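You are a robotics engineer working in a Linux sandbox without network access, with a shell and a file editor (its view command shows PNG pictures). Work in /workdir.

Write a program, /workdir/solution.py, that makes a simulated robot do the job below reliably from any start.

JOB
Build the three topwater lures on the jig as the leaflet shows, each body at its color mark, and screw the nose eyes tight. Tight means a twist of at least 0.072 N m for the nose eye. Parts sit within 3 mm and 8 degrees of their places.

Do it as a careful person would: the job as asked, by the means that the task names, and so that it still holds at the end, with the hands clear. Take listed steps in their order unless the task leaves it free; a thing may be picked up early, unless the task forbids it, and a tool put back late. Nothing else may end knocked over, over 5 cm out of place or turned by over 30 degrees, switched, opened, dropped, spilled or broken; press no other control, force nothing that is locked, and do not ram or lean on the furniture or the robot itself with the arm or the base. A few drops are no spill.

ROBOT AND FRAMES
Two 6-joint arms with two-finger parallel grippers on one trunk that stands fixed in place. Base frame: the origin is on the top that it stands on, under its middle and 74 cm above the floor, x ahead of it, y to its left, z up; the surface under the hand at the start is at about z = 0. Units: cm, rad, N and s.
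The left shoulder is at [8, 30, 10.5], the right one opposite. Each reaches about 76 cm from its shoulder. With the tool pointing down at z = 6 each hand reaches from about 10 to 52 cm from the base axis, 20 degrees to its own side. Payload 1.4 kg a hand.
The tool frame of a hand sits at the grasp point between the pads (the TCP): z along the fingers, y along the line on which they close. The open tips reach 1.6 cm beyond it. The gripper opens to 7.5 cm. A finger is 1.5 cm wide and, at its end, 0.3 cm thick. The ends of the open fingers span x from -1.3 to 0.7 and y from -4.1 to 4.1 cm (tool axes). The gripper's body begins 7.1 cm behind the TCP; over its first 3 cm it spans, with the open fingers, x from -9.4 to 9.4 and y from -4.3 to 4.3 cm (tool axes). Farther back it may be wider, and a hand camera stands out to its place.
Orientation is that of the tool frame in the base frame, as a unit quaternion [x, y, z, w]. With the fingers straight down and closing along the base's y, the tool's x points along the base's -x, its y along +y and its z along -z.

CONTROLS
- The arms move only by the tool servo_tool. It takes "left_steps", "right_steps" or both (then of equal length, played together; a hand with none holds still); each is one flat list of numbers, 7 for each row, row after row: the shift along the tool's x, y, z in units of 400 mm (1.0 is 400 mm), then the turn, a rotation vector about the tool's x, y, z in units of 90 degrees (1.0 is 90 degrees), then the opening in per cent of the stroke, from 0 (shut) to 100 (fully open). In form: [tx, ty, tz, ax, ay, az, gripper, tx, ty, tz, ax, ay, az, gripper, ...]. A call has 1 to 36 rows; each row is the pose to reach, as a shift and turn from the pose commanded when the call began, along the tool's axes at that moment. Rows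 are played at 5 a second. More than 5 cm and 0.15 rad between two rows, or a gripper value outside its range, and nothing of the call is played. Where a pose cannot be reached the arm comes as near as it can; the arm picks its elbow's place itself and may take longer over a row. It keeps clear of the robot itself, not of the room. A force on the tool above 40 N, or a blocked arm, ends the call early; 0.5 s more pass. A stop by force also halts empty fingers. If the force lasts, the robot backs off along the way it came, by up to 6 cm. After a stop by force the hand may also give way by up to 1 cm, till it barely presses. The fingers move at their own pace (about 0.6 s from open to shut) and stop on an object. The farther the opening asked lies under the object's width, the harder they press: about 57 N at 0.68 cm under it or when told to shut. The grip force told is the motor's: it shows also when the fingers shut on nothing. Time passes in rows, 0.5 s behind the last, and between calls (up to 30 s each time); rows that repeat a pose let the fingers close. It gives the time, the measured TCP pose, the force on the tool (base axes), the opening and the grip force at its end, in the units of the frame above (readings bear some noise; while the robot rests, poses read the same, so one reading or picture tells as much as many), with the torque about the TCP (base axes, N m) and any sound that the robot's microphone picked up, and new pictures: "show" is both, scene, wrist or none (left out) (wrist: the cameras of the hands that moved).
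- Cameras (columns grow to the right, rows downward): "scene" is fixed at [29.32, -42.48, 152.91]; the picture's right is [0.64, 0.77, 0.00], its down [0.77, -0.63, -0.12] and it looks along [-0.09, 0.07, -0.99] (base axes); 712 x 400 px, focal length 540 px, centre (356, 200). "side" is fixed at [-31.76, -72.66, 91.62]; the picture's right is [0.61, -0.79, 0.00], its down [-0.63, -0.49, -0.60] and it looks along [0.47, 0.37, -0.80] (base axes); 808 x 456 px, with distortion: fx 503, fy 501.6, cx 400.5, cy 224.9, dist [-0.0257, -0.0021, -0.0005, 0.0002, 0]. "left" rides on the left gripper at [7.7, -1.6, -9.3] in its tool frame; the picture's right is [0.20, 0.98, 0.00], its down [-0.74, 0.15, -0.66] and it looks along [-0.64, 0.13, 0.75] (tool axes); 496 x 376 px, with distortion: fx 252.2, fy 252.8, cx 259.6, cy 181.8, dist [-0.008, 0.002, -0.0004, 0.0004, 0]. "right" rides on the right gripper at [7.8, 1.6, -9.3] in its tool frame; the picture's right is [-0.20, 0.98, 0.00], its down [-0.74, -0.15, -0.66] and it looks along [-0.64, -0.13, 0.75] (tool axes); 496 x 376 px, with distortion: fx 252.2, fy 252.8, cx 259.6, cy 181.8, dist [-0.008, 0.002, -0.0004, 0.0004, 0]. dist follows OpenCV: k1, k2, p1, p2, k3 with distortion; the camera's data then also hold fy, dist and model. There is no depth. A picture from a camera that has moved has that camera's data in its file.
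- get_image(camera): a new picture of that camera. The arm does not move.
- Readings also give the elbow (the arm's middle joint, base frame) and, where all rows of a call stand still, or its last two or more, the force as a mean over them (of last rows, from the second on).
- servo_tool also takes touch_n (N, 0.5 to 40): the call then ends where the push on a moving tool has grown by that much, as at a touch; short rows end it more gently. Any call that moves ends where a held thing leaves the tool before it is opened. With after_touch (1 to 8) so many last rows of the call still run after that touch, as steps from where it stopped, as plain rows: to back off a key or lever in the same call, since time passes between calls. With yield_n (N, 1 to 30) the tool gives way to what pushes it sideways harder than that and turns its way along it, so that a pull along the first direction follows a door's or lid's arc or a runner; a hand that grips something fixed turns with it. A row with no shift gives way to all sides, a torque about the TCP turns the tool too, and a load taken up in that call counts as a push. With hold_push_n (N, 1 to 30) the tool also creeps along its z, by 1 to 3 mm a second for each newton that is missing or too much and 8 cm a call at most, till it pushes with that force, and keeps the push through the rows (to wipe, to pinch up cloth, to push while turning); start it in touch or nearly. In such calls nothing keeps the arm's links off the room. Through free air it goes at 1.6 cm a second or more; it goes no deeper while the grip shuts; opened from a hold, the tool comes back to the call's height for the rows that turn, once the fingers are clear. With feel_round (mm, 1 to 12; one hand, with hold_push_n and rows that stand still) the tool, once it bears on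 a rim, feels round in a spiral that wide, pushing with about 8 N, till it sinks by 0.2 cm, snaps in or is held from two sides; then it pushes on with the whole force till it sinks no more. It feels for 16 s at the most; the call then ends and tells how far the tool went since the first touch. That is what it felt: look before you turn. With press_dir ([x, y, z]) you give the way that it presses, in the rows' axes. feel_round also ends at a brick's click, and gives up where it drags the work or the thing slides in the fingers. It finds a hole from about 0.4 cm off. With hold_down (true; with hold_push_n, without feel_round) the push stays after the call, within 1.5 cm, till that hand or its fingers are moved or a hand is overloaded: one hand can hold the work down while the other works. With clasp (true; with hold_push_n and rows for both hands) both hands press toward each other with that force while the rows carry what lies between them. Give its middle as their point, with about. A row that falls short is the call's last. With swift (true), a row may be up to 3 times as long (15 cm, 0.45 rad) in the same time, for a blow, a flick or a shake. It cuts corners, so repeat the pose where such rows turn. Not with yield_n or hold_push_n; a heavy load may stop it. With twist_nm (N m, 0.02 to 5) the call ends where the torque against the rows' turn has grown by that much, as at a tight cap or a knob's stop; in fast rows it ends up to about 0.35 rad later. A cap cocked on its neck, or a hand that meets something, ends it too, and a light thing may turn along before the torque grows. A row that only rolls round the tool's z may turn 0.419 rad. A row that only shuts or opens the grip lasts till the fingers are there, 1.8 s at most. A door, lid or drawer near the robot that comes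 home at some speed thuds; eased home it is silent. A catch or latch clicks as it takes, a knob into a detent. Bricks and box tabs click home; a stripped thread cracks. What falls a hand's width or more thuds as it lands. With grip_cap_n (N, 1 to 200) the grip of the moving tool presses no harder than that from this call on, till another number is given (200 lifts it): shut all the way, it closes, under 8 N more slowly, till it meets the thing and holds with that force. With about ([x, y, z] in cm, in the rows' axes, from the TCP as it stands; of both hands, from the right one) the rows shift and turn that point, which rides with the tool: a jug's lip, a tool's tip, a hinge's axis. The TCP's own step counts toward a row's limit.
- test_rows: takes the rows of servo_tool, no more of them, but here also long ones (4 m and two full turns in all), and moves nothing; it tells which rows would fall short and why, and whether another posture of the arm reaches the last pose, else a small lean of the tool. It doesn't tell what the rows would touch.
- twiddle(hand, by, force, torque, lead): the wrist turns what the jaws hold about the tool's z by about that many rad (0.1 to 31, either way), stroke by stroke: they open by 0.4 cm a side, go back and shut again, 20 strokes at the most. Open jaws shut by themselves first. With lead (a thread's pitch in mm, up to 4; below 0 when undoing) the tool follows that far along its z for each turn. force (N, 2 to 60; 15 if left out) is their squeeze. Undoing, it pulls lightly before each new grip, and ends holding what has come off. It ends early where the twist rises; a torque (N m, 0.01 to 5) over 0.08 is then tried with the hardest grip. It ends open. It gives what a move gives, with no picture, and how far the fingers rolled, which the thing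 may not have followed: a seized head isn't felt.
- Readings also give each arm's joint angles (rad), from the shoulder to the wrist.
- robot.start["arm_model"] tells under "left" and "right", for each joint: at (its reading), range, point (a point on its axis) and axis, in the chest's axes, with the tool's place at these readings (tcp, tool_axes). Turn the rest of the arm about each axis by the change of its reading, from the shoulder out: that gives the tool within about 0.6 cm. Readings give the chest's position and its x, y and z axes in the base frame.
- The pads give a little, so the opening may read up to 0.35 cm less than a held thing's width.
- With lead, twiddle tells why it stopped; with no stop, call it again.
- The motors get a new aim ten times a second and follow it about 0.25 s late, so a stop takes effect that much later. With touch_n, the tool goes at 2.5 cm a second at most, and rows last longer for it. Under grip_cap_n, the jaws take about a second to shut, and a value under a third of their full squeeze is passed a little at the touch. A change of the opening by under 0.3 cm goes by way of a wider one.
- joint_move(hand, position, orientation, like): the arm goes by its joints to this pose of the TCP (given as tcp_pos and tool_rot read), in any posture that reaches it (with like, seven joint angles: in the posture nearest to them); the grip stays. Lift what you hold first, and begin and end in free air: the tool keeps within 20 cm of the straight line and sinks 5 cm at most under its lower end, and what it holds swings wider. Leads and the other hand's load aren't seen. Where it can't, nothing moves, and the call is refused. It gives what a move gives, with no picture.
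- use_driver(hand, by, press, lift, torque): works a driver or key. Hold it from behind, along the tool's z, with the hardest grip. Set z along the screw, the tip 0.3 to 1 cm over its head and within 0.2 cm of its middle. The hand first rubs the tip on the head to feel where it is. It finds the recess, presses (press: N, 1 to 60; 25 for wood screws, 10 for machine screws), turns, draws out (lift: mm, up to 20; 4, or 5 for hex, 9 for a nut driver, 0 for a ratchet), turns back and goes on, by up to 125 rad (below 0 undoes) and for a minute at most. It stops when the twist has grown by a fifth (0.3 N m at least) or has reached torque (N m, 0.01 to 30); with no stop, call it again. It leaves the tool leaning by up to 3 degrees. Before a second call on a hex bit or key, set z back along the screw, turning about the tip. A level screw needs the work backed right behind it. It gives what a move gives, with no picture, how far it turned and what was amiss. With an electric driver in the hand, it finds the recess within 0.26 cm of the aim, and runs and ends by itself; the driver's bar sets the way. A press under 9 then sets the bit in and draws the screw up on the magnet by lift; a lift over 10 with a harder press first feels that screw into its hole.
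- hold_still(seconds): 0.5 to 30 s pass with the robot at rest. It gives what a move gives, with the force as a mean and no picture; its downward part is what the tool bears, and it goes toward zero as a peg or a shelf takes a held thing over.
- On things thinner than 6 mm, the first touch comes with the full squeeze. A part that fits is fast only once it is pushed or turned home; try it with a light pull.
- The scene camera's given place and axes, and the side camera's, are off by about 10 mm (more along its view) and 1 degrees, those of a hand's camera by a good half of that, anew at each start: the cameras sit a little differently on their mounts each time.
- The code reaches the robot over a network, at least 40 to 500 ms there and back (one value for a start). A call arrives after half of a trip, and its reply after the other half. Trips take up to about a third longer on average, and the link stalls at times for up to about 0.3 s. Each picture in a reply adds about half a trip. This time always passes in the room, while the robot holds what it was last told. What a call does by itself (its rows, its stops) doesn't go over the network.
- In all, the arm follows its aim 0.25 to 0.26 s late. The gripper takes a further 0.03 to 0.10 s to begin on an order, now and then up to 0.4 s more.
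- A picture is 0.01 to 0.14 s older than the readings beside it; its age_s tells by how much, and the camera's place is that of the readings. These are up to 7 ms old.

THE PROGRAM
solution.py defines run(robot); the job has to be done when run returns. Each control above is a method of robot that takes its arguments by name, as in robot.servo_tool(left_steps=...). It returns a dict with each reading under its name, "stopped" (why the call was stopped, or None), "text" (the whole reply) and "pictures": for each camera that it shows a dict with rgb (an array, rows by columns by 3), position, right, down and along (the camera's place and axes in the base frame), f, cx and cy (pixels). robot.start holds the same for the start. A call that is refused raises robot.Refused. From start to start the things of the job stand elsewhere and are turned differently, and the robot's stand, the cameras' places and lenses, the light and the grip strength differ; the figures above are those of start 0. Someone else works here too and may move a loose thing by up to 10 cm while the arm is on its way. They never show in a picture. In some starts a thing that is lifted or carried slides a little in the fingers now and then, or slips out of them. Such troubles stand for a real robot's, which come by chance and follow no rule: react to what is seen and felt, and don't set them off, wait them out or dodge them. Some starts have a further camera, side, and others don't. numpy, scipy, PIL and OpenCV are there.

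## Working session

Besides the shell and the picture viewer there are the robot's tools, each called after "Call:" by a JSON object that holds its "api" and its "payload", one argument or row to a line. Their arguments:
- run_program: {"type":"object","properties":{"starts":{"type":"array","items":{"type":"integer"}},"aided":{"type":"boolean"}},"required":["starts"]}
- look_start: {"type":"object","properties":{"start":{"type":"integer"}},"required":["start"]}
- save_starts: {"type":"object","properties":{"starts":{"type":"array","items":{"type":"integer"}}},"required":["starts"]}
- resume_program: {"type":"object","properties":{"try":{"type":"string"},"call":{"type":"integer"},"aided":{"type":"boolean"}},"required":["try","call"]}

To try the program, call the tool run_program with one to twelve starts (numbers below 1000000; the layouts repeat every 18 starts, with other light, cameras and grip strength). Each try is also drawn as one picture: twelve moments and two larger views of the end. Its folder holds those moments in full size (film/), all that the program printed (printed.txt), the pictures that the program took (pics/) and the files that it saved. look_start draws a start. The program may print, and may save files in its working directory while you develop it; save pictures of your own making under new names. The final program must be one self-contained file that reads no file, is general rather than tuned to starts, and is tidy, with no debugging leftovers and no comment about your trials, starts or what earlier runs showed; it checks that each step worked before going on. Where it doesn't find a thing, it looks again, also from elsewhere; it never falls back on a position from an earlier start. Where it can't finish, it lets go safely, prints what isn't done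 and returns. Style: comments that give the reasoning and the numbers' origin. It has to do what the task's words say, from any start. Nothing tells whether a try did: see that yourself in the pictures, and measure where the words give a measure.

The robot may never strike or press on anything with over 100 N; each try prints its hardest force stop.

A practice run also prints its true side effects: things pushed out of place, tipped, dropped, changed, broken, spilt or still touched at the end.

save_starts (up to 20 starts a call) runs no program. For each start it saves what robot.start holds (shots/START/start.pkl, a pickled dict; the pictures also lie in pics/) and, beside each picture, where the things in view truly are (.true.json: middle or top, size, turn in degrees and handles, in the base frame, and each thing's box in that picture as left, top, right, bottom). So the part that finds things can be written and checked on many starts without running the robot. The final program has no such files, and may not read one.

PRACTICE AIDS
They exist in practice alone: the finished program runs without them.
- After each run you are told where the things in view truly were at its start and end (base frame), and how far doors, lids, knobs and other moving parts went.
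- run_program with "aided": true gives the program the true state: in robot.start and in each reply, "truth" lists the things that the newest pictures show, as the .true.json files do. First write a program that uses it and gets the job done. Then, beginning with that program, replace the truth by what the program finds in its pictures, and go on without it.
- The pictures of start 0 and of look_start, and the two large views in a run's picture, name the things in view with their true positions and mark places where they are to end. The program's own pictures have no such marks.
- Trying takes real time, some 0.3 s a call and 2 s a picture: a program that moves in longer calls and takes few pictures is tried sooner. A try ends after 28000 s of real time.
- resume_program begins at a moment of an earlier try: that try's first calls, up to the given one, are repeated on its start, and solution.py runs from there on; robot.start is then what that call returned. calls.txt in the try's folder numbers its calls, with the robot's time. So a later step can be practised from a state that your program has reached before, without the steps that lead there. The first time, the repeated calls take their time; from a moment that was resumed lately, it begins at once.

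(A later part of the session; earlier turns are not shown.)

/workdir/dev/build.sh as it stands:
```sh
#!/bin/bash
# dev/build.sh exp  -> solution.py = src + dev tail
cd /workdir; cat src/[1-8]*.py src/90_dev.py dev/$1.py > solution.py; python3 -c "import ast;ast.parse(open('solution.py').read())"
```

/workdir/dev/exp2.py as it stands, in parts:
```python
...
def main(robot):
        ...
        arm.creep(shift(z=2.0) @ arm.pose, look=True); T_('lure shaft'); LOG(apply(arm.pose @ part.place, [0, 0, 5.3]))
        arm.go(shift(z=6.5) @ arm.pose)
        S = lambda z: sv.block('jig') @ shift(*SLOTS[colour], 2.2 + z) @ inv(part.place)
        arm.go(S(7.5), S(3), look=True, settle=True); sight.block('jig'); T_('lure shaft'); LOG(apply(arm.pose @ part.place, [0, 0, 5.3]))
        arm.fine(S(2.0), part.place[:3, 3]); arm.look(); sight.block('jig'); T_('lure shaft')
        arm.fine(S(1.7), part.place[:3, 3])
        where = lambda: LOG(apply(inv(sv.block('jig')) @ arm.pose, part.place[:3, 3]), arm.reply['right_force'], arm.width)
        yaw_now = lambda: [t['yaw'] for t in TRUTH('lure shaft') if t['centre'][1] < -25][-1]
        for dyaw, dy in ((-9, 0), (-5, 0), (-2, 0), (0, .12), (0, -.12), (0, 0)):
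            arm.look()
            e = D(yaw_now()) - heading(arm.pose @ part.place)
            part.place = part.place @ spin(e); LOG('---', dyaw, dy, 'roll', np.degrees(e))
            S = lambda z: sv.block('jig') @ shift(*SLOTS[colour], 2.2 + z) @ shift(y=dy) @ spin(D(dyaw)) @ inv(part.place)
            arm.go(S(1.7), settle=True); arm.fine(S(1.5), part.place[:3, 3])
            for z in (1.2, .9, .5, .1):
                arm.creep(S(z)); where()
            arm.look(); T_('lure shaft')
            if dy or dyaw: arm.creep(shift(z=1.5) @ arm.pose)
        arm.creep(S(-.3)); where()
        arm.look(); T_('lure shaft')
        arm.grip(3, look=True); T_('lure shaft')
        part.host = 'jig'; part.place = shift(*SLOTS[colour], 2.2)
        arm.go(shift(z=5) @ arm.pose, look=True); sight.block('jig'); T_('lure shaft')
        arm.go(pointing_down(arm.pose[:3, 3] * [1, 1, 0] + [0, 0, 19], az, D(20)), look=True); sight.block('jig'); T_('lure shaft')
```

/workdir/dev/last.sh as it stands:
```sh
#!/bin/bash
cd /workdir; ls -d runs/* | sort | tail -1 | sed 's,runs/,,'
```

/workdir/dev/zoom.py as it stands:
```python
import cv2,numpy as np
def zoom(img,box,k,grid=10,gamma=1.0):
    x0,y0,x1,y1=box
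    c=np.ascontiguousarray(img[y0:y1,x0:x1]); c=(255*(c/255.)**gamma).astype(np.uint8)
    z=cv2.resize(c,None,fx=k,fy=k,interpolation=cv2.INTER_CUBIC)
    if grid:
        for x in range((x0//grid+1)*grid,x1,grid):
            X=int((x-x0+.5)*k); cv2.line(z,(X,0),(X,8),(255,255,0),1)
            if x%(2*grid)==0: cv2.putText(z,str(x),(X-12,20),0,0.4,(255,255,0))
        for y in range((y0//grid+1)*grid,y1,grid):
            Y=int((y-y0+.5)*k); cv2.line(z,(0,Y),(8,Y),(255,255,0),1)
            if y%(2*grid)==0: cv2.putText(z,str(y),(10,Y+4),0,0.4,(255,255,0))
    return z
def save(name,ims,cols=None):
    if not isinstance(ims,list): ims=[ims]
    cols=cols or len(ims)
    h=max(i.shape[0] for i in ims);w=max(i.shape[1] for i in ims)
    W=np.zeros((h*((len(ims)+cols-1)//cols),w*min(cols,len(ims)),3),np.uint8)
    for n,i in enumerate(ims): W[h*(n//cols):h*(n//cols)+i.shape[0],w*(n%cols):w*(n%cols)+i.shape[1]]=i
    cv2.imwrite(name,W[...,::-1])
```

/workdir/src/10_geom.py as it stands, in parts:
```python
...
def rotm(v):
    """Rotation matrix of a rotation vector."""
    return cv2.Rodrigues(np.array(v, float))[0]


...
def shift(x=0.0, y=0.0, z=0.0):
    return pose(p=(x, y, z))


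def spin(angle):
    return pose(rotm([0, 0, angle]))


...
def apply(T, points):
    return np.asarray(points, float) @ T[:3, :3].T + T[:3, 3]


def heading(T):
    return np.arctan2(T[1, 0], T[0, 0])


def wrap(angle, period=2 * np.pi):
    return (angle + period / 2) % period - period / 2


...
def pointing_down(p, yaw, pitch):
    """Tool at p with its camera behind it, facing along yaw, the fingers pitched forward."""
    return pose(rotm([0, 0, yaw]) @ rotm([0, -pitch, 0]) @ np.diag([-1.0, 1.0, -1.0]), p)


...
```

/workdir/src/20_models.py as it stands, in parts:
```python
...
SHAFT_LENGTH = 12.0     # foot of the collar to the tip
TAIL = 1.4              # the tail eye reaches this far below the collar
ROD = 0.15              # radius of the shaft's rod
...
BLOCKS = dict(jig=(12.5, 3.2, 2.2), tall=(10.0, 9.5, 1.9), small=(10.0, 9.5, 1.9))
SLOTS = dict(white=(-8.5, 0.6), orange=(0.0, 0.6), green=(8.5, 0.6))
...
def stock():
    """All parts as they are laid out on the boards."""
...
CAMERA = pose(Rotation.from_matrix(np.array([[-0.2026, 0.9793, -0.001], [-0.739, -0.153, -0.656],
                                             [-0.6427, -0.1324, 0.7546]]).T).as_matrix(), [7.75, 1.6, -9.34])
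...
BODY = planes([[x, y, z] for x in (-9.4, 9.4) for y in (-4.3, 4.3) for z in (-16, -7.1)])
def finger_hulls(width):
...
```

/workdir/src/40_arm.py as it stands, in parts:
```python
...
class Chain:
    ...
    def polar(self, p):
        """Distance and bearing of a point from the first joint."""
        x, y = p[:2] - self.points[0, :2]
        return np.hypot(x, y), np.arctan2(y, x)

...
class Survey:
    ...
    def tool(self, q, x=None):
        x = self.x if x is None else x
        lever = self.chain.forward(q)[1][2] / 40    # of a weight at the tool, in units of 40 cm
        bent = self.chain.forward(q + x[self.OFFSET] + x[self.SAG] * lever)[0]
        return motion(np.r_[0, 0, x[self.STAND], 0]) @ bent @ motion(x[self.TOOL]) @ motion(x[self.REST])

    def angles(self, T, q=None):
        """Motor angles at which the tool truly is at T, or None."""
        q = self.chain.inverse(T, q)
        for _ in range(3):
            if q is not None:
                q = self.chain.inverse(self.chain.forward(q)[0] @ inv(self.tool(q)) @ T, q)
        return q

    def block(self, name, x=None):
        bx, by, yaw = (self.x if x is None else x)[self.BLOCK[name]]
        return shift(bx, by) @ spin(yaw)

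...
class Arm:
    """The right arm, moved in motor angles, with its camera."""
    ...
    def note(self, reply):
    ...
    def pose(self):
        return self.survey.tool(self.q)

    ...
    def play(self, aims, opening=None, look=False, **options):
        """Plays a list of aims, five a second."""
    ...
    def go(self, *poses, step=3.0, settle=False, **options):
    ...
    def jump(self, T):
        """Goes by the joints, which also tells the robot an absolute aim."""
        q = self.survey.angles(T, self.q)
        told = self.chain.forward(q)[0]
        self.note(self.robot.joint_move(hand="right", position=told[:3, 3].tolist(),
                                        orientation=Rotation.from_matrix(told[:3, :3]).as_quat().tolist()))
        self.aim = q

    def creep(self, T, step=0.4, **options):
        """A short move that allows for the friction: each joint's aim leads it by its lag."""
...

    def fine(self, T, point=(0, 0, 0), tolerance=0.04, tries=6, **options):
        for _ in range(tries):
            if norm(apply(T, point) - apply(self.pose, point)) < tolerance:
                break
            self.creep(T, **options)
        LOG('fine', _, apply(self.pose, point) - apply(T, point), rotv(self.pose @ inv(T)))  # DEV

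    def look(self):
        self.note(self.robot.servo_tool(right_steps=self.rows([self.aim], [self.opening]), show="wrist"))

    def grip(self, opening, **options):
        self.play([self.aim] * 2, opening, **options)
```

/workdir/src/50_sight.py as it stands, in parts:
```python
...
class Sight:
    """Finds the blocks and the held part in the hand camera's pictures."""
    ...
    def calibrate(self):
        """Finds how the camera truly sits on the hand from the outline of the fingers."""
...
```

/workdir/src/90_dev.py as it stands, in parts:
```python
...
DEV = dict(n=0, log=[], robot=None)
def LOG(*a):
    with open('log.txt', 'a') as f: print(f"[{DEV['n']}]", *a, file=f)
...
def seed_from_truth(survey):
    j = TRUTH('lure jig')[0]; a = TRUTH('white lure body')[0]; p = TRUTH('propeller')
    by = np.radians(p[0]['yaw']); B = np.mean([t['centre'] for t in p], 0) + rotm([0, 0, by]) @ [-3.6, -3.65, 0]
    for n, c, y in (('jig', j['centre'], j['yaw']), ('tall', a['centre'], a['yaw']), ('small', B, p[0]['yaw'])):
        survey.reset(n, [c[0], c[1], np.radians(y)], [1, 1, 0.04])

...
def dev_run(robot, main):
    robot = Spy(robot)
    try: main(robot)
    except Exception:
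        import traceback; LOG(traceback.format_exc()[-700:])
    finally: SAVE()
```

```bash
cd /workdir; dev/last.sh; sed -n '/^\[25\]/,$p' runs/$(dev/last.sh)/log.txt | sed 's/(\[29.9.*-109.0, 0), //'
```

```text
012_start0
[25] fine 5 [-0.035  0.014 -0.005] [ 0.002 -0.001 -0.004]
[25] resume fix [ 0.  0.  0. -0. -0. -0.]
[26] --- -9 0 roll 8.677037400347368
[33] fine 5 [-0.086 -0.049 -0.05 ] [-0.002  0.004 -0.   ]
[34] [8.479 0.621 3.542] [2.1, -2.2, 2.1] 0.19
[35] [8.536 0.588 3.511] [1.7, -1.8, 8.9] 0.19
[36] [8.518 0.587 3.471] [0.8, -1.7, 12.9] 0.19
[37] [8.568 0.567 3.44 ] [-0.4, -0.1, 18.0] 0.19
[38] lure shaft [([21.5, -43.5, 8.8], -99.0, 1)]
[40] --- -5 0 roll 0.7864176806133408
[43] fine 2 [-0.005  0.012 -0.02 ] [-0.     0.001  0.   ]
[44] [8.423 0.647 3.409] [2.7, -2.9, 2.9] 0.19
[45] [8.51  0.665 3.2  ] [2.8, -3.0, 1.6] 0.19
[46] [8.411 0.667 2.652] [1.3, -2.3, 2.6] 0.19
[47] [8.479 0.66  2.322] [-0.7, -1.4, 2.9] 0.19
[48] lure shaft [([21.6, -43.5, 7.6], -94.0, 0)]
[50] --- -2 0 roll 1.49087834164266
[56] fine 5 [-0.015  0.022 -0.01 ] [-0.001  0.003  0.   ]
[57] [8.501 0.634 3.248] [1.7, -1.5, 2.5] 0.19
[58] [8.447 0.663 3.17 ] [1.8, -1.4, 2.7] 0.19
[59] [8.524 0.625 2.699] [2.3, -0.9, 0.8] 0.19
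[60] [8.493 0.655 2.22 ] [1.8, -1.0, 1.5] 0.19
[61] lure shaft [([21.6, -43.5, 7.5], -92.0, 0)]
[63] --- 0 0.12 roll 0.4281273386422034
[70] fine 5 [-0.018  0.036 -0.011] [0.002 0.001 0.001]
[71] [8.464 0.677 3.379] [2.1, -3.1, 3.5] 0.19
[72] [8.48  0.638 3.138] [2.1, -1.1, 3.7] 0.19
[73] [8.493 0.688 2.75 ] [0.5, -0.1, 2.7] 0.19
[74] [8.45  0.718 2.219] [0.6, -1.0, 2.1] 0.19
[75] lure shaft [([21.6, -43.5, 7.5], -90.0, 1)]
[77] --- 0 -0.12 roll 0.31587520498718696
[83] fine 5 [ 0.019  0.004 -0.012] [ 0.001 -0.003 -0.002]
[84] [8.517 0.517 3.538] [0.0, 0.6, 5.2] 0.19
[85] [8.5   0.535 3.52 ] [2.1, -1.4, 9.5] 0.19
[86] [8.522 0.517 3.474] [0.8, -0.7, 13.5] 0.19
[87] [8.5   0.612 2.149] [0.1, 0.6, 5.6] 0.19
[88] lure shaft [([21.6, -43.5, 7.5], -90.0, 0)]
[90] --- 0 0 roll 0.6922837883286088
[97] fine 5 [ 0.095 -0.041  0.022] [-0.002 -0.003 -0.002]
[98] [8.491 0.639 3.32 ] [2.9, -1.8, 1.8] 0.19
[99] [8.571 0.587 3.22 ] [2.7, -1.4, 4.2] 0.19
[100] [8.44  0.669 2.59 ] [2.3, -2.5, 2.1] 0.19
[101] [8.498 0.639 2.179] [1.5, 0.0, 2.3] 0.19
[102] lure shaft [([21.6, -43.5, 7.5], -91.0, 0)]
[103] [8.462 0.684 2.141] [1.9, -2.9, 7.7] 0.19
[104] lure shaft [([21.6, -43.5, 7.5], -91.0, 0)]
[105] lure shaft [([21.6, -43.5, 7.5], -91.0, 0)]
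[106] block jig 164/170 px 1.1 surprise 1.0 d [-0.023 -0.017 -0.003 -0.001 -0.003  0.   ]
[106] lure shaft [([21.6, -43.5, 7.5], -91.0, 0)]
[107] block jig 35/38 px 1.5 surprise 0.9 d [-0.003 -0.05   0.03  -0.002  0.     0.002]
[107] lure shaft [([21.6, -43.5, 7.5], -91.0, 0)]
```

```bash
cd /workdir; python3 - <<'E'
s=open('src/40_arm.py').read()
s=s.replace("    def fine(self","""    def trace(self, poses, **options):
        \"\"\"Follows a list of close poses, one a row, each joint's aim leading it by its lag.\"\"\"
        q, lead, aims = None, np.clip(self.aim - self.q, -self.LAG, self.LAG), []
        for T in poses:
            new = self.survey.angles(T, self.q)
            if q is not None:
                lead = np.where(np.abs(new - q) > 0.0008, np.sign(new - q) * self.LAG, lead)
            q = new
            aims.append(q + lead)
        self.play(aims, **options)

    def fine(self""")
open('src/40_arm.py','w').write(s)
s=open('dev/exp2.py').read()
a=s.index("        for dyaw, dy in");b=s.index("        arm.creep(S(-.3))")
s=s[:a]+'''        rng = np.random.default_rng(1)
        for trial in range(10):
          dx, dy, dyaw = rng.uniform(-1, 1, 3) * [.15, .15, 14]
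          for mode in range(3):
            if trial == 0 or mode == 0: arm.look(); part.place = part.place @ spin(D(yaw_now()) - heading(arm.pose @ part.place))
            S = lambda z, x=0, y=0, a=0, tx=0, ty=0: sv.block('jig') @ shift(*SLOTS[colour], 2.2 + z) @ shift(dx + x, dy + y, -1.35) @ pose(rotm([tx, ty, 0])) @ spin(D(dyaw + a)) @ shift(z=1.35) @ inv(part.place)
            depth = lambda: apply(inv(sv.block('jig')) @ arm.pose, part.place[:3, 3])[2] - 2.2
            arm.go(S(1.7), settle=True); arm.creep(S(1.0)); res = [depth()]
            for k in range(6):
                if res[-1] < 1.12: break
                t = np.arange(k * 18, k * 18 + 19)
                if mode == 0: P = [S(.8, .2 * np.sin(i * 2 * np.pi / 23), .22 * np.sin(i * 2 * np.pi / 10.3), 15 * np.sin(i * 2 * np.pi / 36)) for i in t]
                if mode == 1: P = [S(.8, .2 * np.sin(i * 2 * np.pi / 23), .22 * np.sin(i * 2 * np.pi / 36), 15 * np.sin(i * 2 * np.pi / 14)) for i in t]
                if mode == 2: P = [S(.8, .2 * np.sin(i * 2 * np.pi / 23), .22 * np.sin(i * 2 * np.pi / 10.3), 15 * np.sin(i * 2 * np.pi / 36), 0, .09) for i in t]
                arm.trace(P); res.append(depth())
            LOG('TRY', mode, np.array([dx, dy, dyaw]), np.array(res).round(2), arm.reply['right_force'])
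            arm.creep(shift(z=1.0) @ arm.pose)
        return
'''+s[b:]
open('dev/exp2.py','w').write(s)
E
dev/build.sh exp2
```

```text
(no output)
```

Call:
{"api": "resume_program", "payload": {
  "try": "010_start0",
  "call": 25,
  "aided": true
}}

```text
start 0: the program ran to its end; ended at 399 s after 145 calls; force stops 0; side effects: tl shaft2 is still touched; picture: runs/013_start0/film.png
truly, at the start (base frame, cm): lure jig middle [21.0, -35.0, 1.1], turned -90.0 degrees; lure shaft middle [29.9, -2.9, 7.2], turned -109.0 degrees; propeller middle [19.5, -66.6, 3.2], turned -95.0 degrees; red bead middle [13.1, -59.4, 3.3], turned -95.0 degrees; white lure body middle [21.6, -6.9, 4.3], turned -109.0 degrees; red lure head middle [13.4, -11.0, 3.4], turned -109.0 degrees; lure shaft middle [27.8, -9.1, 7.2], turned -109.0 degrees; propeller middle [18.9, -73.4, 3.2], turned -95.0 degrees; red bead middle [12.5, -65.8, 3.3], turned -95.0 degrees; orange lure body middle [19.5, -13.1, 3.8], turned -109.0 degrees; propeller middle [25.8, -67.2, 3.2], turned -95.0 degrees; black lure head middle [17.6, 1.3, 3.4], turned -109.0 degrees; lure shaft middle [25.6, -15.2, 7.2], turned -109.0 degrees; propeller middle [25.2, -74.0, 3.2], turned -95.0 degrees; red bead middle [12.0, -72.3, 3.3], turned -95.0 degrees; green lure body middle [23.7, -0.8, 4.3], turned -109.0 degrees
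truly, at the end (base frame, cm): lure jig middle [21.0, -35.0, 1.1], turned -90.0 degrees; lure shaft middle [29.9, -2.9, 7.2], turned -109.0 degrees; propeller middle [19.5, -66.6, 3.2], turned -95.0 degrees; red bead middle [13.1, -59.4, 3.3], turned -95.0 degrees; white lure body middle [21.6, -6.9, 4.3], turned -109.0 degrees; red lure head middle [13.4, -11.0, 3.4], turned -109.0 degrees; lure shaft middle [27.8, -9.1, 7.2], turned -109.0 degrees; propeller middle [18.9, -73.4, 3.2], turned -95.0 degrees; red bead middle [12.5, -65.8, 3.3], turned -95.0 degrees; orange lure body middle [19.5, -13.1, 3.8], turned -109.0 degrees; propeller middle [25.8, -67.2, 3.2], turned -95.0 degrees; black lure head middle [17.6, 1.3, 3.4], turned -109.0 degrees; lure shaft middle [21.6, -44.2, 9.6], turned -101.0 degrees; propeller middle [25.2, -74.0, 3.2], turned -95.0 degrees; red bead middle [12.0, -72.3, 3.3], turned -95.0 degrees; green lure body middle [23.7, -0.8, 4.3], turned -109.0 degrees
```

```bash
cd /workdir; dev/last.sh; sed -n '/^\[25\]/,$p' runs/$(dev/last.sh)/log.txt | sed 's/(\[29.9.*-109.0, 0), //'
```

```text
013_start0
[25] fine 5 [-0.035  0.014 -0.005] [ 0.002 -0.001 -0.004]
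[25] resume fix [ 0.  0.  0. -0. -0. -0.]
[29] TRY 0 [ 0.004  0.135 -9.964] [1.14 0.71] [2.1, -1.5, 2.2]
[34] TRY 1 [ 0.004  0.135 -9.964] [1.32 0.73] [0.9, -1.0, 1.0]
[39] TRY 2 [ 0.004  0.135 -9.964] [1.12 0.67] [2.2, -1.5, 1.3]
[44] TRY 0 [ 0.135 -0.056 -2.147] [1.3  0.72] [3.2, -2.6, 1.1]
[48] TRY 1 [ 0.135 -0.056 -2.147] [1.33 0.7 ] [2.0, -0.1, 0.3]
[52] TRY 2 [ 0.135 -0.056 -2.147] [1.12 0.65] [0.5, 0.4, -0.5]
[56] TRY 0 [ 0.098 -0.027  1.389] [0.97] [1.3, 0.2, 2.1]
[59] TRY 1 [ 0.098 -0.027  1.389] [1.07] [1.6, -1.6, 1.6]
[62] TRY 2 [ 0.098 -0.027  1.389] [1.08] [1.1, -1.0, 1.5]
[66] TRY 0 [-0.142  0.076  1.068] [0.93] [1.9, -2.9, 1.9]
[69] TRY 1 [-0.142  0.076  1.068] [1.04] [1.4, -1.3, 1.9]
[74] TRY 2 [-0.142  0.076  1.068] [1.31 1.35 0.84] [2.1, -2.8, 1.6]
[78] TRY 0 [-0.051  0.087 -5.511] [0.99] [-0.4, 0.9, 2.3]
[87] TRY 1 [-0.051  0.087 -5.511] [1.31 1.31 1.31 1.31 1.3  1.32 1.32] [-0.4, -0.3, 4.7]
[94] TRY 2 [-0.051  0.087 -5.511] [1.29 1.34 1.34 1.33 0.8 ] [-1.6, 1.8, -2.6]
[98] TRY 0 [-0.014 -0.11  -2.713] [1.09] [1.8, -2.4, 0.3]
[102] TRY 1 [-0.014 -0.11  -2.713] [1.3  1.05] [1.3, -0.4, 1.8]
[111] TRY 2 [-0.014 -0.11  -2.713] [1.31 1.32 1.32 1.36 1.32 1.31 1.33] [1.9, -0.1, 4.8]
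[118] TRY 0 [-0.089 -0.071  7.01 ] [1.31 1.29 1.29 1.  ] [-2.7, -0.3, 0.3]
[122] TRY 1 [-0.089 -0.071  7.01 ] [1.28 0.79] [2.4, -0.7, 1.3]
[125] TRY 2 [-0.089 -0.071  7.01 ] [1.06] [3.8, -2.3, 3.7]
[131] TRY 0 [-0.066 -0.004 13.461] [1.29 1.28 1.  ] [2.5, -1.0, 3.4]
[135] TRY 1 [-0.066 -0.004 13.461] [1.24 0.77] [2.3, -1.9, 0.9]
[141] TRY 2 [-0.066 -0.004 13.461] [1.29 1.31 1.26 0.71] [-1.2, 1.0, 0.5]
[145] TRY 0 [0.138 0.067 1.154] [1.] [2.1, -1.7, 1.6]
[148] TRY 1 [0.138 0.067 1.154] [0.95] [1.0, -0.9, 1.7]
[151] TRY 2 [0.138 0.067 1.154] [0.94] [1.6, -2.0, 2.4]
[156] TRY 0 [-0.067 -0.102 13.158] [1.15 0.85] [1.6, -0.6, 1.2]
[160] TRY 1 [-0.067 -0.102 13.158] [1.29 0.73] [2.9, -0.5, 1.1]
[169] TRY 2 [-0.067 -0.102 13.158] [1.25 1.26 1.25 1.25 1.26 1.25 1.24] [0.9, 0.3, 4.5]
```

```bash
cd /workdir
cat > src/60_plan.py <<'E'

# ---------------------------------------------------------------- where the hand may go

deg = np.radians


class Planner:
    """Keeps the hand clear of the parts and of the robot, and chooses grasps."""

    def __init__(self, arm, parts):
        self.arm, self.parts, self.survey, self.chain = arm, parts, arm.survey, arm.chain

    def world(self, part):
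        return self.survey.block(part.host) @ part.place

    @staticmethod
    def balls(part):
        """Balls (centre, radius) that fill a part, in its frame."""
        z = np.arange(-TAIL if part.kind == "shaft" else 0, part.height + 0.01, 0.5)
        radius = np.where(z <= part.shape.height, part.shape.radius(z), 0.75 if part.kind == "eye" else ROD)
        out = [[0, 0, h, r] for h, r in zip(z, radius)]
        if part.kind == "propeller":
            out += [[x, 0, 0.5, 0.5] for x in (-1.9, -1.1, 1.1, 1.9)]
        return np.array(out, float)

    def obstacles(self, skip=()):
        out = [[[0, 0, z, 5.5 if z < 7 else 3] for z in range(0, 50, 3)]]       # the mast
        for part in self.parts:
            if part.host in BLOCKS and part not in skip:
                balls = self.balls(part)
                out.append(np.c_[apply(self.world(part), balls[:, :3]), balls[:, 3]])
        return np.concatenate(out)

    def clearance(self, T, width, obstacles):
        """Gaps from the obstacles to the fingers and to the gripper's body, at least."""
        local = apply(inv(T), obstacles[:, :3])
        gaps = [((local @ hull[:, :3].T + hull[:, 3]).max(1) - obstacles[:, 3]).min()
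                for hull in finger_hulls(width) + [BODY]]
        return min(gaps[:4]), gaps[4]

    def reachable(self, T):
        """Room in rad to the joints' limits; below zero also where the camera would meet the shoulder."""
        q = self.survey.angles(T)
        room = self.chain.room(q)
        if room > 0:
            # test_rows refuses poses with the camera within about 6.5 cm of the shoulder.
            shoulder = apply(shift(*self.chain.points[0]) @ spin(q[0] - self.chain.rest[0]),
                             self.chain.points[1] - self.chain.points[0])
            room = min(room, (norm(apply(T, CAMERA[:3, 3]) - shoulder) - 7.6) / 10)
        return room

    def aloft(self, T, height):
        """A pose above T from which the hand can swing over everything; only a pitched hand gets that high."""
        r, bearing = self.chain.polar(T[:3, 3])
        r = np.clip(r, 19, 38)
        p = np.r_[self.chain.points[0, :2] + r * np.array([np.cos(bearing), np.sin(bearing)]), height]
        yaw = bearing + np.clip(wrap(heading(T) + np.pi - bearing), -0.5, 0.5)
        for pitch in deg([10, 14, 18, 22, 26, 30, 35]):
            if self.reachable(pointing_down(p, yaw, pitch)) > 0.06:
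                break
        return pointing_down(p, yaw, pitch)

    def travel(self, T, **options):
        """Goes to T over the tips of the shafts; both ends must be free above."""
        arm = self.arm
        hang = max([1.6] + [norm(apply(p.place, self.balls(p)[0, :3])) for p in self.parts if p.host == "hand"])
        height = BLOCKS["jig"][2] + SHAFT_LENGTH + hang + 1.8
        a, b = self.aloft(arm.pose, height), self.aloft(T, height)
        qa, qb = self.survey.angles(a), self.survey.angles(b)
        n = int(np.abs(qb - qa).max() / 0.3) + 1
        arm.go(a, *[self.survey.tool(qa + (qb - qa) * i / n) for i in range(1, n + 1)], T, **options)

E
cat > dev/exp3.py <<'E'

def run(robot): dev_run(robot, main)
def near(name, p):
    c = [t for t in DEV['robot'].truth if name in t['name']]
    t = min(c, key=lambda t: norm(np.array(t['centre'][:2]) - p[:2])) if c else None
    return t and (t['name'][:12], t['centre'], t['yaw'], t['tilt'])
NAME = dict(shaft='shaft', propeller='propeller', bead='bead', body='body', head='head', eye='nose')
def main(robot):
    arm = Arm(robot); parts = stock(); sight = Sight(arm, parts); sv = arm.survey; plan = Planner(arm, parts); chain = arm.chain
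    sight.calibrate(); seed_from_truth(sv)
    J = sv.block('jig')[:3, 3]; az = chain.polar(J)[1]
    arm.jump(pointing_down(J + [0, 0, 13], az, 0)); arm.look(); sight.block('jig')
    arm.go(pointing_down(J + [0, 0, 11], az-.7, deg(10)), look=True, opening=4); sight.block('jig'); sight.calibrate()
    for b in ('small', 'tall'):
        P = sv.block(b)[:3, 3]; r, y = chain.polar(P)
        plan.travel(pointing_down(P - [3 * np.cos(y), 3 * np.sin(y), -18], y, deg(15)), look=True); sight.block(b)
    def pick(part, h, yaw, pitch, opening, force, lift, up):
        G = pointing_down([0, 0, h], yaw, pitch); at = lambda z: shift(z=z) @ plan.world(part) @ G
        plan.travel(at(up), opening=opening, look=True); sight.block(part.host)
        arm.go(at(part.height - h + 2.3), settle=True, look=True); sight.block(part.host)
        arm.creep(at(0), step=1.0); arm.fine(at(0), tolerance=.06, tries=3)
        arm.grip(0, grip_cap_n=force); arm.look(); sight.block(part.host)
        part.place = inv(arm.pose) @ plan.world(part); part.host = 'hand'
        T = lambda: LOG(part.kind, 'w', arm.width, 'F', arm.reply['right_force'], near(NAME[part.kind], arm.pose[:3, 3]), (arm.pose @ part.place)[:3, 3])
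        T(); arm.creep(shift(z=lift) @ arm.pose, step=.7, look=True); T()
        arm.go(shift(z=up - lift) @ arm.pose)
        return T
    site = lambda c, z: sv.block('jig') @ shift(*SLOTS[c], z)
    c = 'orange'
    part = parts[2]
    T = pick(part, 6.2, deg(90 + 30), deg(10), 3, 25, 2, 9)
    S = lambda z, a=0: site(c, 2.2 + z) @ spin(a) @ inv(part.place)
    depth = lambda: (inv(sv.block('jig')) @ arm.pose @ part.place)[:3, 3]
    plan.travel(S(9)); arm.go(S(2.2), settle=True, look=True); sight.block('jig'); T()
    for k in range(6):
        arm.creep(S(1.6)); arm.fine(S(1.6), part.place[:3, 3]); arm.creep(S(1.0)); LOG(depth())
        if depth()[2] < 3.32: break
        arm.trace([S(.9, deg(14) * np.sin(i * np.pi / 8)) for i in range(17)]); LOG(depth())
        if depth()[2] < 3.32: break
        arm.creep(S(2.0), look=True); T()
    arm.creep(S(-.3)); arm.grip(3, look=True); T(); part.host = 'jig'; part.place = shift(*SLOTS[c], 2.2)
    arm.go(shift(z=9) @ arm.pose, look=True); sight.block('jig'); T()
    z = 3.62
    for part, h, yaw, pitch, opening, force in ((parts[9], 1.0, 90, 12, 5.8, 10), (parts[14], 1.0, 25, 12, 2.8, 20), (parts[5], 2.6, 110, 15, 4.2, 25), (parts[10], 1.0, 0, 12, 2.6, 20), (parts[6], 1.8, 120, 12, 4.2, 25)):
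        T = pick(part, h, deg(yaw), deg(pitch), opening, force, 2.5, 6)
        turn = 0 if part is parts[9] else deg(80 - yaw)
        S = lambda z: site(c, z) @ spin(turn) @ inv(part.place)
        plan.travel(shift(-2.5, 0, 0) @ S(15.3), look=True); sight.block('jig'); T()
        arm.go(S(15.0), settle=True, look=True); sight.block('jig'); T()
        arm.fine(S(14.5), part.place[:3, 3]); arm.look(); T()
        for zz in (14.2, 13.8, 13.3): arm.creep(S(zz)); LOG(zz, depth(), arm.reply['right_force'])
        arm.look(); T()
        if depth()[2] > 13.7: return
        arm.creep(S(max(z, 14.2 - 6.2 - h)), step=1.0, look=True); T(); LOG(depth())
        arm.grip(opening, look=True); T(); part.host = 'jig'; part.place = shift(*SLOTS[c], z); z += part.height
        arm.go(shift(z=17 - arm.pose[2, 3]) @ arm.pose, look=True); sight.block('jig'); T()
E
dev/build.sh exp3
```

```text
(no output)
```

Call:
{"api": "run_program", "payload": {
  "starts": [0],
  "aided": true
}}

```text
start 0: the program ran to its end; ended at 255 s after 153 calls; force stops 0; side effects: tl head1 is still touched; picture: runs/014_start0/film.png
truly, at the start (base frame, cm): lure jig middle [21.0, -35.0, 1.1], turned -90.0 degrees; lure shaft middle [29.9, -2.9, 7.2], turned -109.0 degrees; propeller middle [19.5, -66.6, 3.2], turned -95.0 degrees; red bead middle [13.1, -59.4, 3.3], turned -95.0 degrees; white lure body middle [21.6, -6.9, 4.3], turned -109.0 degrees; red lure head middle [13.4, -11.0, 3.4], turned -109.0 degrees; lure shaft middle [27.8, -9.1, 7.2], turned -109.0 degrees; propeller middle [18.9, -73.4, 3.2], turned -95.0 degrees; red bead middle [12.5, -65.8, 3.3], turned -95.0 degrees; orange lure body middle [19.5, -13.1, 3.8], turned -109.0 degrees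; propeller middle [25.8, -67.2, 3.2], turned -95.0 degrees; black lure head middle [17.6, 1.3, 3.4], turned -109.0 degrees; lure shaft middle [25.6, -15.2, 7.2], turned -109.0 degrees; propeller middle [25.2, -74.0, 3.2], turned -95.0 degrees; red bead middle [12.0, -72.3, 3.3], turned -95.0 degrees; green lure body middle [23.7, -0.8, 4.3], turned -109.0 degrees
truly, at the end (base frame, cm): lure jig middle [21.0, -35.0, 1.1], turned -90.0 degrees; lure shaft middle [29.8, -2.9, 7.2], turned -109.0 degrees; propeller middle [21.6, -35.0, 4.1], turned -91.0 degrees; red bead middle [13.1, -59.3, 3.3], turned -95.0 degrees; white lure body middle [21.6, -6.9, 4.3], turned -109.0 degrees; red lure head middle [13.3, -11.0, 3.4], turned -109.0 degrees; lure shaft middle [27.7, -9.1, 7.2], turned -109.0 degrees; propeller middle [18.9, -73.4, 3.2], turned -95.0 degrees; red bead middle [21.6, -34.9, 5.1], turned -36.0 degrees; orange lure body middle [21.6, -35.1, 7.6], turned -122.0 degrees; propeller middle [21.6, -35.0, 10.0], turned -10.0 degrees; black lure head middle [21.6, -35.0, 15.3], turned -125.0 degrees; lure shaft middle [21.6, -35.0, 7.5], turned -88.0 degrees; propeller middle [25.1, -73.9, 3.2], turned -95.0 degrees; red bead middle [11.9, -72.3, 3.3], turned -95.0 degrees; green lure body middle [23.7, -0.8, 4.3], turned -109.0 degrees
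```

```bash
cd /workdir; dev/last.sh; cat runs/$(dev/last.sh)/log.txt | sed 's/ d \[.*//'
```

```text
014_start0
[2] block jig 148/158 px 22.6 surprise 1.5
[3] block jig 79/93 px 3.0 surprise 0.8
[4] block small 118/130 px 11.4 surprise 0.9
[5] block tall 218/237 px 11.4 surprise 0.7
[6] block tall 122/137 px 2.4 surprise 2.5
[7] block tall 115/126 px 0.6 surprise 6.6
[10] fine 2 [ 0.007 -0.013 -0.019] [ 0.002  0.001 -0.003]
[12] block tall 109/130 px 2.0 surprise 1.0
[12] shaft w 0.18 F [-0.7, 0.7, 0.5] ('lure shaft', [25.7, -15.3, 7.2], -108.0, 0) [ 25.749 -15.746   1.9  ]
[13] shaft w 0.18 F [-3.1, -1.8, -4.3] ('lure shaft', [25.5, -15.4, 9.0], -108.0, 0) [ 25.552 -15.944   3.681]
[16] block jig 155/155 px 2.6 surprise 3.5
[16] shaft w 0.18 F [0.4, -1.9, 0.0] ('lure shaft', [21.5, -35.1, 9.7], -89.0, 0) [ 21.461 -35.269   4.443]
[23] fine 5 [-0.031 -0.032 -0.067] [ 0.001  0.004 -0.   ]
[24] [-0.03   0.564  3.205]
[26] shaft w 2.96 F [0.1, 0.5, 2.2] ('lure shaft', [21.6, -35.0, 7.5], -87.0, 0) [ 21.553 -35.338   2.022]
[27] block jig 126/130 px 1.1 surprise 1.5
[27] shaft w 2.96 F [-4.1, 1.1, -4.1] ('lure shaft', [21.6, -35.0, 7.5], -87.0, 0) [ 21.555 -34.687  14.947]
[28] block small 116/134 px 2.0 surprise 3.3
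[29] block small 115/143 px 1.0 surprise 2.2
[32] fine 2 [-0.034  0.016 -0.041] [0.002 0.001 0.001]
[34] block small 109/141 px 0.9 surprise 3.4
[34] propeller w 4.51 F [1.4, -4.1, 0.3] ('propeller', [19.5, -66.6, 3.2], -95.0, 0) [ 19.67  -66.788   2.7  ]
[35] propeller w 4.51 F [-0.5, -0.9, -2.9] ('propeller', [19.5, -66.6, 5.1], -95.0, 1) [ 19.66  -66.707   4.668]
[37] block jig 170/174 px 1.3 surprise 0.5
[37] propeller w 4.51 F [1.9, -0.6, 2.4] ('propeller', [19.4, -34.9, 16.2], -90.0, 1) [ 19.419 -35.166  15.697]
[38] block jig 133/136 px 0.7 surprise 0.4
[38] propeller w 4.51 F [-1.3, 1.1, -2.6] ('propeller', [21.5, -35.0, 15.5], -90.0, 0) [ 21.515 -35.217  15.04 ]
[44] fine 5 [-0.105  0.067 -0.124] [0.005 0.011 0.   ]
[45] propeller w 4.51 F [-1.2, 0.1, -2.0] ('propeller', [21.5, -35.0, 14.9], -90.0, 1) [ 21.591 -35.151  14.416]
[46] 14.2 [-0.004  0.561 14.171] [2.9, -0.7, 2.2]
[47] 13.8 [ 0.007  0.599 13.851] [1.8, -0.2, 2.9]
[48] 13.3 [ 0.036  0.576 13.29 ] [2.3, 0.1, 1.9]
[49] propeller w 4.51 F [2.1, 1.1, 1.7] ('propeller', [21.6, -35.0, 13.8], -90.0, 0) [ 21.666 -35.302  13.295]
[50] propeller w 4.51 F [2.9, -1.1, 4.0] ('propeller', [21.6, -35.1, 7.6], -90.0, 0) [ 21.714 -35.283   7.062]
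[50] [0.055 0.616 7.062]
[51] propeller w 5.8 F [1.3, -1.6, 1.8] ('propeller', [21.6, -35.0, 4.1], -90.0, 0) [ 21.694 -35.27    7.065]
[52] block jig 120/120 px 0.5 surprise 2.4
[52] propeller w 5.8 F [-2.7, 0.6, -4.5] ('propeller', [21.6, -35.0, 4.1], -90.0, 0) [ 22.408 -34.588  13.423]
[53] block small 126/131 px 1.4 surprise 1.3
[54] block small 113/121 px 0.9 surprise 3.5
[58] fine 2 [-0.016 -0.04   0.064] [-0.003 -0.002 -0.   ]
[60] block small 99/118 px 1.0 surprise 2.7
[60] bead w 1.19 F [-0.6, 1.9, -0.2] ('red bead', [12.5, -65.8, 3.3], -95.0, 0) [ 12.761 -66.025   2.7  ]
[61] bead w 1.19 F [-0.7, -1.6, -2.6] ('red bead', [12.5, -65.7, 5.5], -95.0, 0) [ 12.781 -65.867   4.971]
[63] block jig 143/144 px 1.2 surprise 0.6
[63] bead w 1.2 F [1.7, -1.9, 2.8] ('red bead', [19.5, -35.1, 16.0], -34.0, 4) [ 19.617 -35.32   15.562]
[64] block jig 112/116 px 0.6 surprise 1.9
[64] bead w 1.2 F [0.4, -0.2, 1.4] ('red bead', [21.6, -34.9, 15.5], -34.0, 5) [ 21.64  -35.16   15.094]
[70] fine 5 [-0.021  0.025  0.02 ] [-0.     0.002 -0.001]
[71] bead w 1.2 F [-0.8, 0.3, -0.5] ('red bead', [21.6, -35.0, 15.0], -34.0, 5) [ 21.735 -35.26   14.527]
[72] 14.2 [-0.008  0.806 14.351] [1.9, -1.3, 4.2]
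[73] 13.8 [ 0.024  0.584 13.7  ] [2.4, -1.4, 1.5]
[74] 13.3 [ 0.023  0.615 13.3  ] [1.8, -1.0, 2.4]
[75] bead w 1.2 F [2.2, -1.2, 2.0] ('red bead', [21.6, -35.1, 13.8], -34.0, 4) [ 21.723 -35.28   13.294]
[76] bead w 1.2 F [2.2, -3.3, 2.4] ('red bead', [21.6, -35.0, 7.6], -34.0, 4) [ 21.749 -35.257   7.104]
[76] [-0.003  0.584  7.104]
[77] bead w 2.83 F [1.9, -0.9, 0.4] ('red bead', [21.6, -35.0, 5.2], -35.0, 0) [ 21.654 -35.211   7.015]
[78] block jig 116/124 px 0.5 surprise 2.1
[78] bead w 2.83 F [-1.8, -0.2, -3.4] ('red bead', [21.6, -35.0, 5.2], -35.0, 0) [ 22.855 -34.818  12.468]
[79] block tall 156/179 px 1.5 surprise 0.9
[80] block tall 141/166 px 0.8 surprise 2.3
[84] fine 2 [-0.031 -0.125  0.01 ] [-0.006  0.005  0.   ]
[86] block tall 100/139 px 1.0 surprise 5.5
[86] body w 2.36 F [-1.2, -3.2, -0.9] ('orange lure ', [19.5, -13.2, 3.8], -110.0, 2) [ 19.667 -13.394   1.9  ]
[87] body w 2.36 F [0.3, -0.3, -1.9] ('orange lure ', [19.4, -13.3, 6.3], -110.0, 2) [ 19.642 -13.582   4.363]
[89] block jig 132/136 px 1.2 surprise 0.8
[89] body w 2.35 F [0.9, 0.1, 2.1] ('orange lure ', [19.4, -35.4, 17.3], -122.0, 2) [ 19.518 -35.562  15.472]
[90] block jig 106/113 px 0.7 surprise 0.8
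[90] body w 2.35 F [1.2, 1.2, 2.2] ('orange lure ', [21.6, -35.2, 16.9], -122.0, 3) [ 21.688 -35.311  15.071]
[96] fine 5 [-0.073 -0.016 -0.034] [-0.002  0.003  0.002]
[97] body w 2.35 F [0.4, -0.8, -0.6] ('orange lure ', [21.5, -35.2, 16.3], -122.0, 2) [ 21.683 -35.302  14.492]
[98] 14.2 [-0.044  0.718 14.309] [1.4, -1.1, 2.6]
[99] 13.8 [ 0.114  0.686 13.838] [2.8, -0.1, 2.2]
[100] 13.3 [ 0.004  0.532 13.207] [1.7, -1.5, 2.3]
[101] body w 2.35 F [2.7, -1.1, 2.2] ('orange lure ', [21.5, -35.2, 15.0], -122.0, 3) [ 21.69  -35.292  13.204]
[102] servo_tool None ["right hand out of reach, approached as far as the arm can: row 8 (row 8: the arm would meet the robot's body; short by 0.3 cm and 0.0 rad)"]
[102] body w 2.35 F [2.5, -0.7, 1.6] ('orange lure ', [21.6, -35.2, 7.9], -122.0, 2) [ 21.774 -35.282   6.102]
[102] [0.019 0.604 6.102]
[103] body w 4.22 F [2.0, -0.7, 1.3] ('orange lure ', [21.6, -35.0, 7.6], -122.0, 0) [ 21.781 -35.295   6.124]
[104] block jig 122/138 px 0.4 surprise 2.9
[104] body w 4.22 F [-1.8, 0.4, -2.3] ('orange lure ', [21.6, -35.0, 7.6], -122.0, 0) [ 23.321 -35.048  11.691]
[105] block small 107/127 px 1.5 surprise 4.8
[106] block small 110/128 px 1.0 surprise 0.5
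[110] fine 2 [ 0.041  0.059 -0.074] [0.004 0.002 0.   ]
[112] block small 105/120 px 1.0 surprise 1.7
[112] propeller w 1.03 F [1.0, -2.6, 0.5] ('propeller', [25.7, -67.2, 3.2], -95.0, 0) [ 25.973 -67.424   2.7  ]
[113] propeller w 1.03 F [0.1, 1.1, -2.1] ('propeller', [25.7, -67.2, 5.6], -95.0, 1) [ 26.018 -67.448   5.148]
[115] block jig 167/188 px 1.1 surprise 2.9
[115] propeller w 1.03 F [2.0, -1.7, 2.7] ('propeller', [19.3, -35.5, 16.4], -11.0, 1) [ 19.497 -35.646  15.943]
[116] block jig 137/156 px 0.7 surprise 10.3
[116] propeller w 1.03 F [-0.6, -0.2, 0.5] ('propeller', [21.6, -35.0, 4.1], -91.0, 0) [ 21.815 -35.209  15.536]
[122] fine 5 [0.086 0.001 0.245] [-0.001 -0.004 -0.001]
[123] propeller w 1.03 F [-0.3, 0.9, 1.0] ('propeller', [21.6, -35.1, 15.3], -10.0, 0) [ 21.838 -35.274  14.773]
[124] 14.2 [ 0.006  0.656 14.462] [1.1, 0.1, 1.2]
[125] 13.8 [ 0.04   0.724 14.116] [4.1, -3.2, 4.5]
[126] 13.3 [ 0.027  0.639 13.665] [2.6, -0.6, 2.7]
[127] propeller w 1.03 F [2.8, 0.1, 1.6] ('propeller', [21.6, -35.1, 4.1], -91.0, 0) [ 21.798 -35.296  13.68 ]
[128] propeller w 1.03 F [3.3, -0.6, 6.3] ('propeller', [21.7, -35.1, 4.1], -91.0, 1) [ 21.932 -35.316  10.3  ]
[128] [ 0.041  0.738 10.3  ]
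[129] propeller w 2.62 F [0.8, -0.9, 3.3] ('propeller', [21.6, -35.0, 4.1], -91.0, 0) [ 21.868 -35.275  10.209]
[130] block jig 119/145 px 0.5 surprise 2.7
[130] propeller w 2.62 F [-0.1, 2.4, -0.9] ('propeller', [21.6, -35.0, 4.1], -91.0, 0) [ 24.126 -35.195   7.855]
[131] block tall 195/212 px 1.6 surprise 1.5
[132] block tall 167/189 px 0.7 surprise 4.1
[136] fine 2 [0.084 0.082 0.082] [ 0.002  0.001 -0.002]
[138] block tall 104/144 px 1.0 surprise 3.9
[138] head w 2.36 F [0.2, -1.0, -0.1] ('black lure h', [17.5, 1.4, 3.4], -105.0, 0) [17.799  1.063  1.9  ]
[139] head w 2.36 F [-0.4, 2.2, -2.1] ('black lure h', [17.5, 1.3, 6.2], -105.0, 1) [17.871  0.91   4.693]
[141] block jig 154/172 px 1.1 surprise 1.7
[141] head w 2.36 F [1.1, -0.5, 2.4] ('black lure h', [19.5, -35.3, 17.4], -126.0, 1) [ 19.659 -35.558  15.847]
[142] block jig 124/147 px 0.7 surprise 1.4
[142] head w 2.36 F [0.4, -0.1, -1.5] ('black lure h', [21.6, -35.0, 16.9], -126.0, 0) [ 21.832 -35.305  15.374]
[148] fine 5 [ 0.055 -0.009  0.127] [0.001 0.003 0.   ]
[149] head w 2.36 F [0.7, 0.4, 1.1] ('black lure h', [21.6, -35.0, 16.2], -125.0, 0) [ 21.819 -35.299  14.64 ]
[150] 14.2 [ 0.04   0.649 14.517] [2.5, 1.0, 2.3]
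[151] 13.8 [-0.073  0.616 14.192] [1.5, -2.1, 1.2]
[152] 13.3 [ 0.022  0.699 13.701] [3.5, 0.0, 3.0]
[153] head w 2.36 F [0.7, 0.9, 2.8] ('black lure h', [21.6, -35.0, 15.3], -125.0, 1) [ 21.837 -35.327  13.714]
```

```bash
cd /workdir
python3 dev/view.py 014_start0 4 1.6 135,0,375,260 37n 38n 49n 64n 71n 75n 89n 90n 97n 116n 142n 153n
```

```text
(no output)
```

View /workdir/pics/a.png

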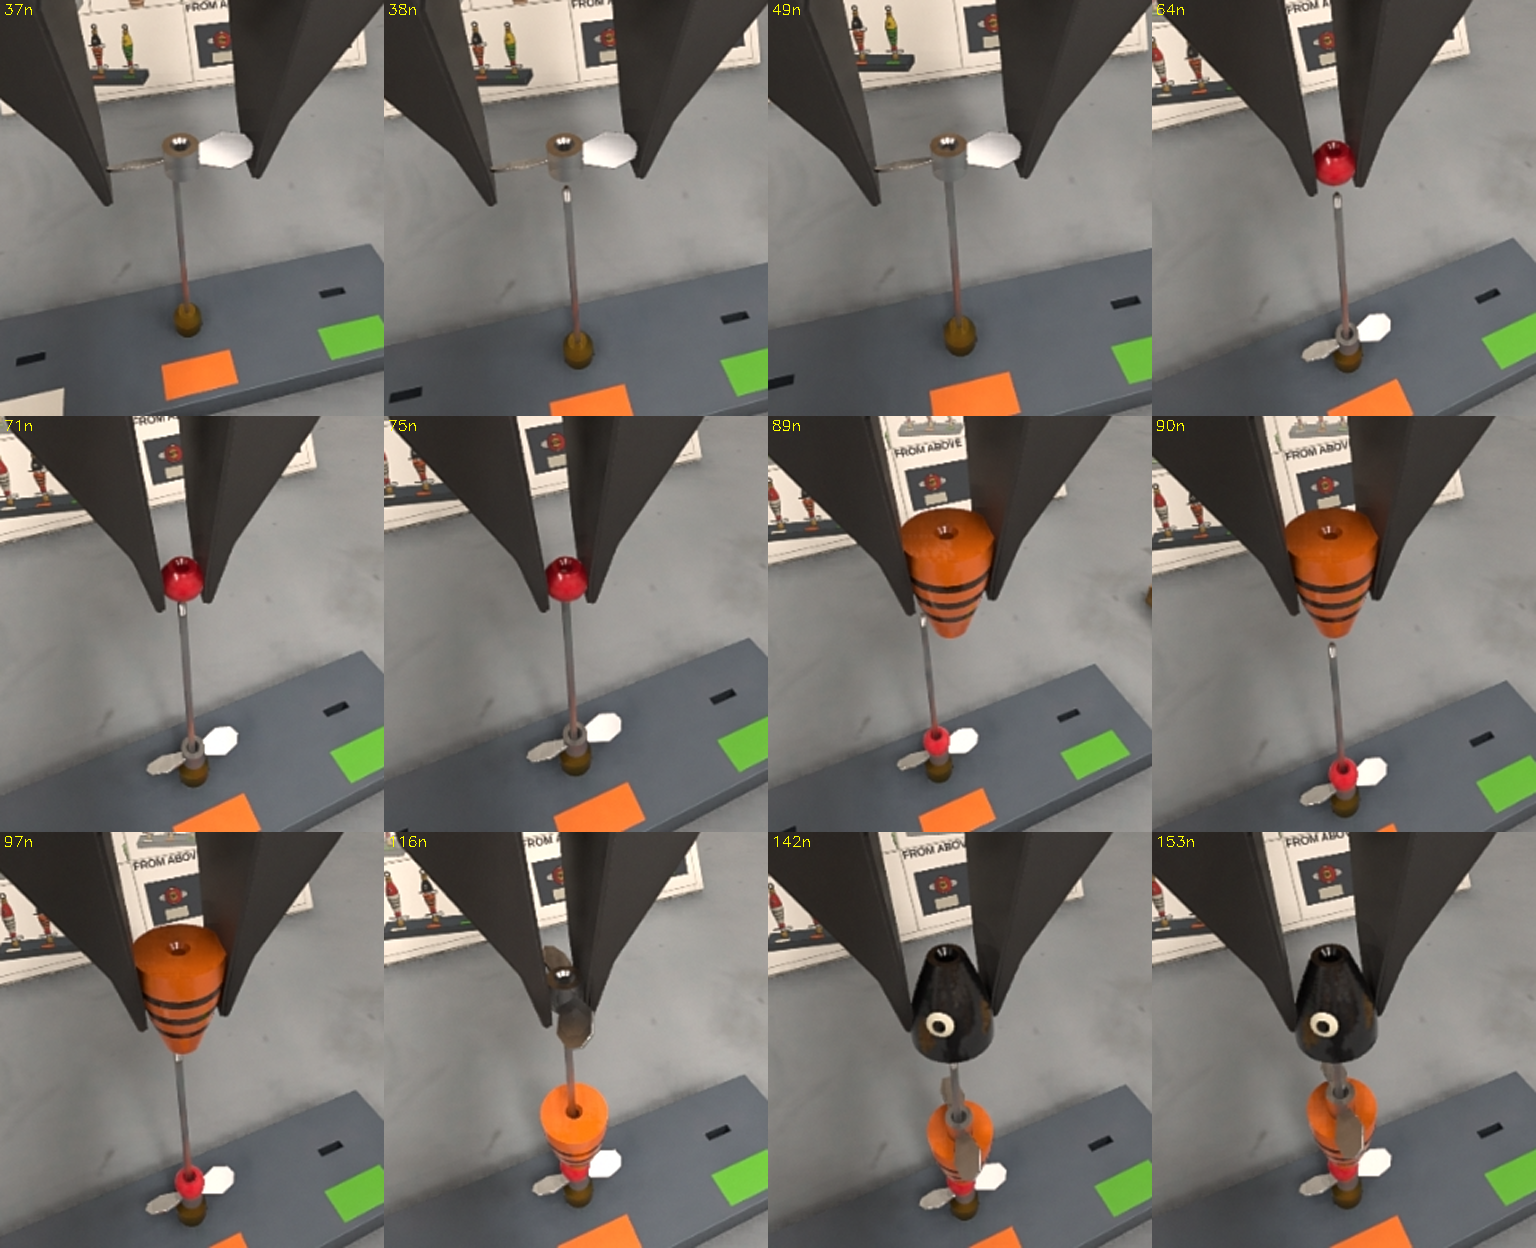

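```bash
cd /workdir; python3 - <<'E'
s=open('dev/exp3.py').read()
s=s.replace("if depth()[2] > 13.7: return","if depth()[2] > 13.9: return")
s+='''    arm.go(pointing_down(arm.pose[:3, 3] + [2, 0, 2], az, deg(20))); arm.jump(arm.pose)
    part = parts[16]
    T = pick(part, 1.7, deg(30), 0, 2.8, 20, 2.5, 6)
    turn = heading(pointing_down([0, 0, 0], az, 0)) - heading(site(c, 0) @ inv(part.place))
    S = lambda z: site(c, z) @ spin(turn) @ inv(part.place)
    plan.travel(shift(0, 0, 0) @ S(14.8), look=True); sight.block('jig'); T()
    arm.fine(S(14.45), part.place[:3, 3]); arm.look(); sight.block('jig'); T(); LOG(arm.chain.room(arm.q))
    for zz in (14.2, 13.9, 13.6, 13.3): arm.creep(S(zz)); LOG(zz, depth(), arm.reply['right_force'])
    arm.look(); T()
    for k in range(5):
        arm.note(robot.twiddle(hand='right', by=6.3, force=15, torque=0.1, lead=1.0)); LOG(depth(), heading(arm.pose), arm.width, arm.reply['right_force'], arm.reply['right_moment'])
        robot.get_image(camera='right'); T()
'''
open('dev/exp3.py','w').write(s)
E
dev/build.sh exp3; echo 014_start0 153 > dev/resume.txt
```

```text
(no output)
```

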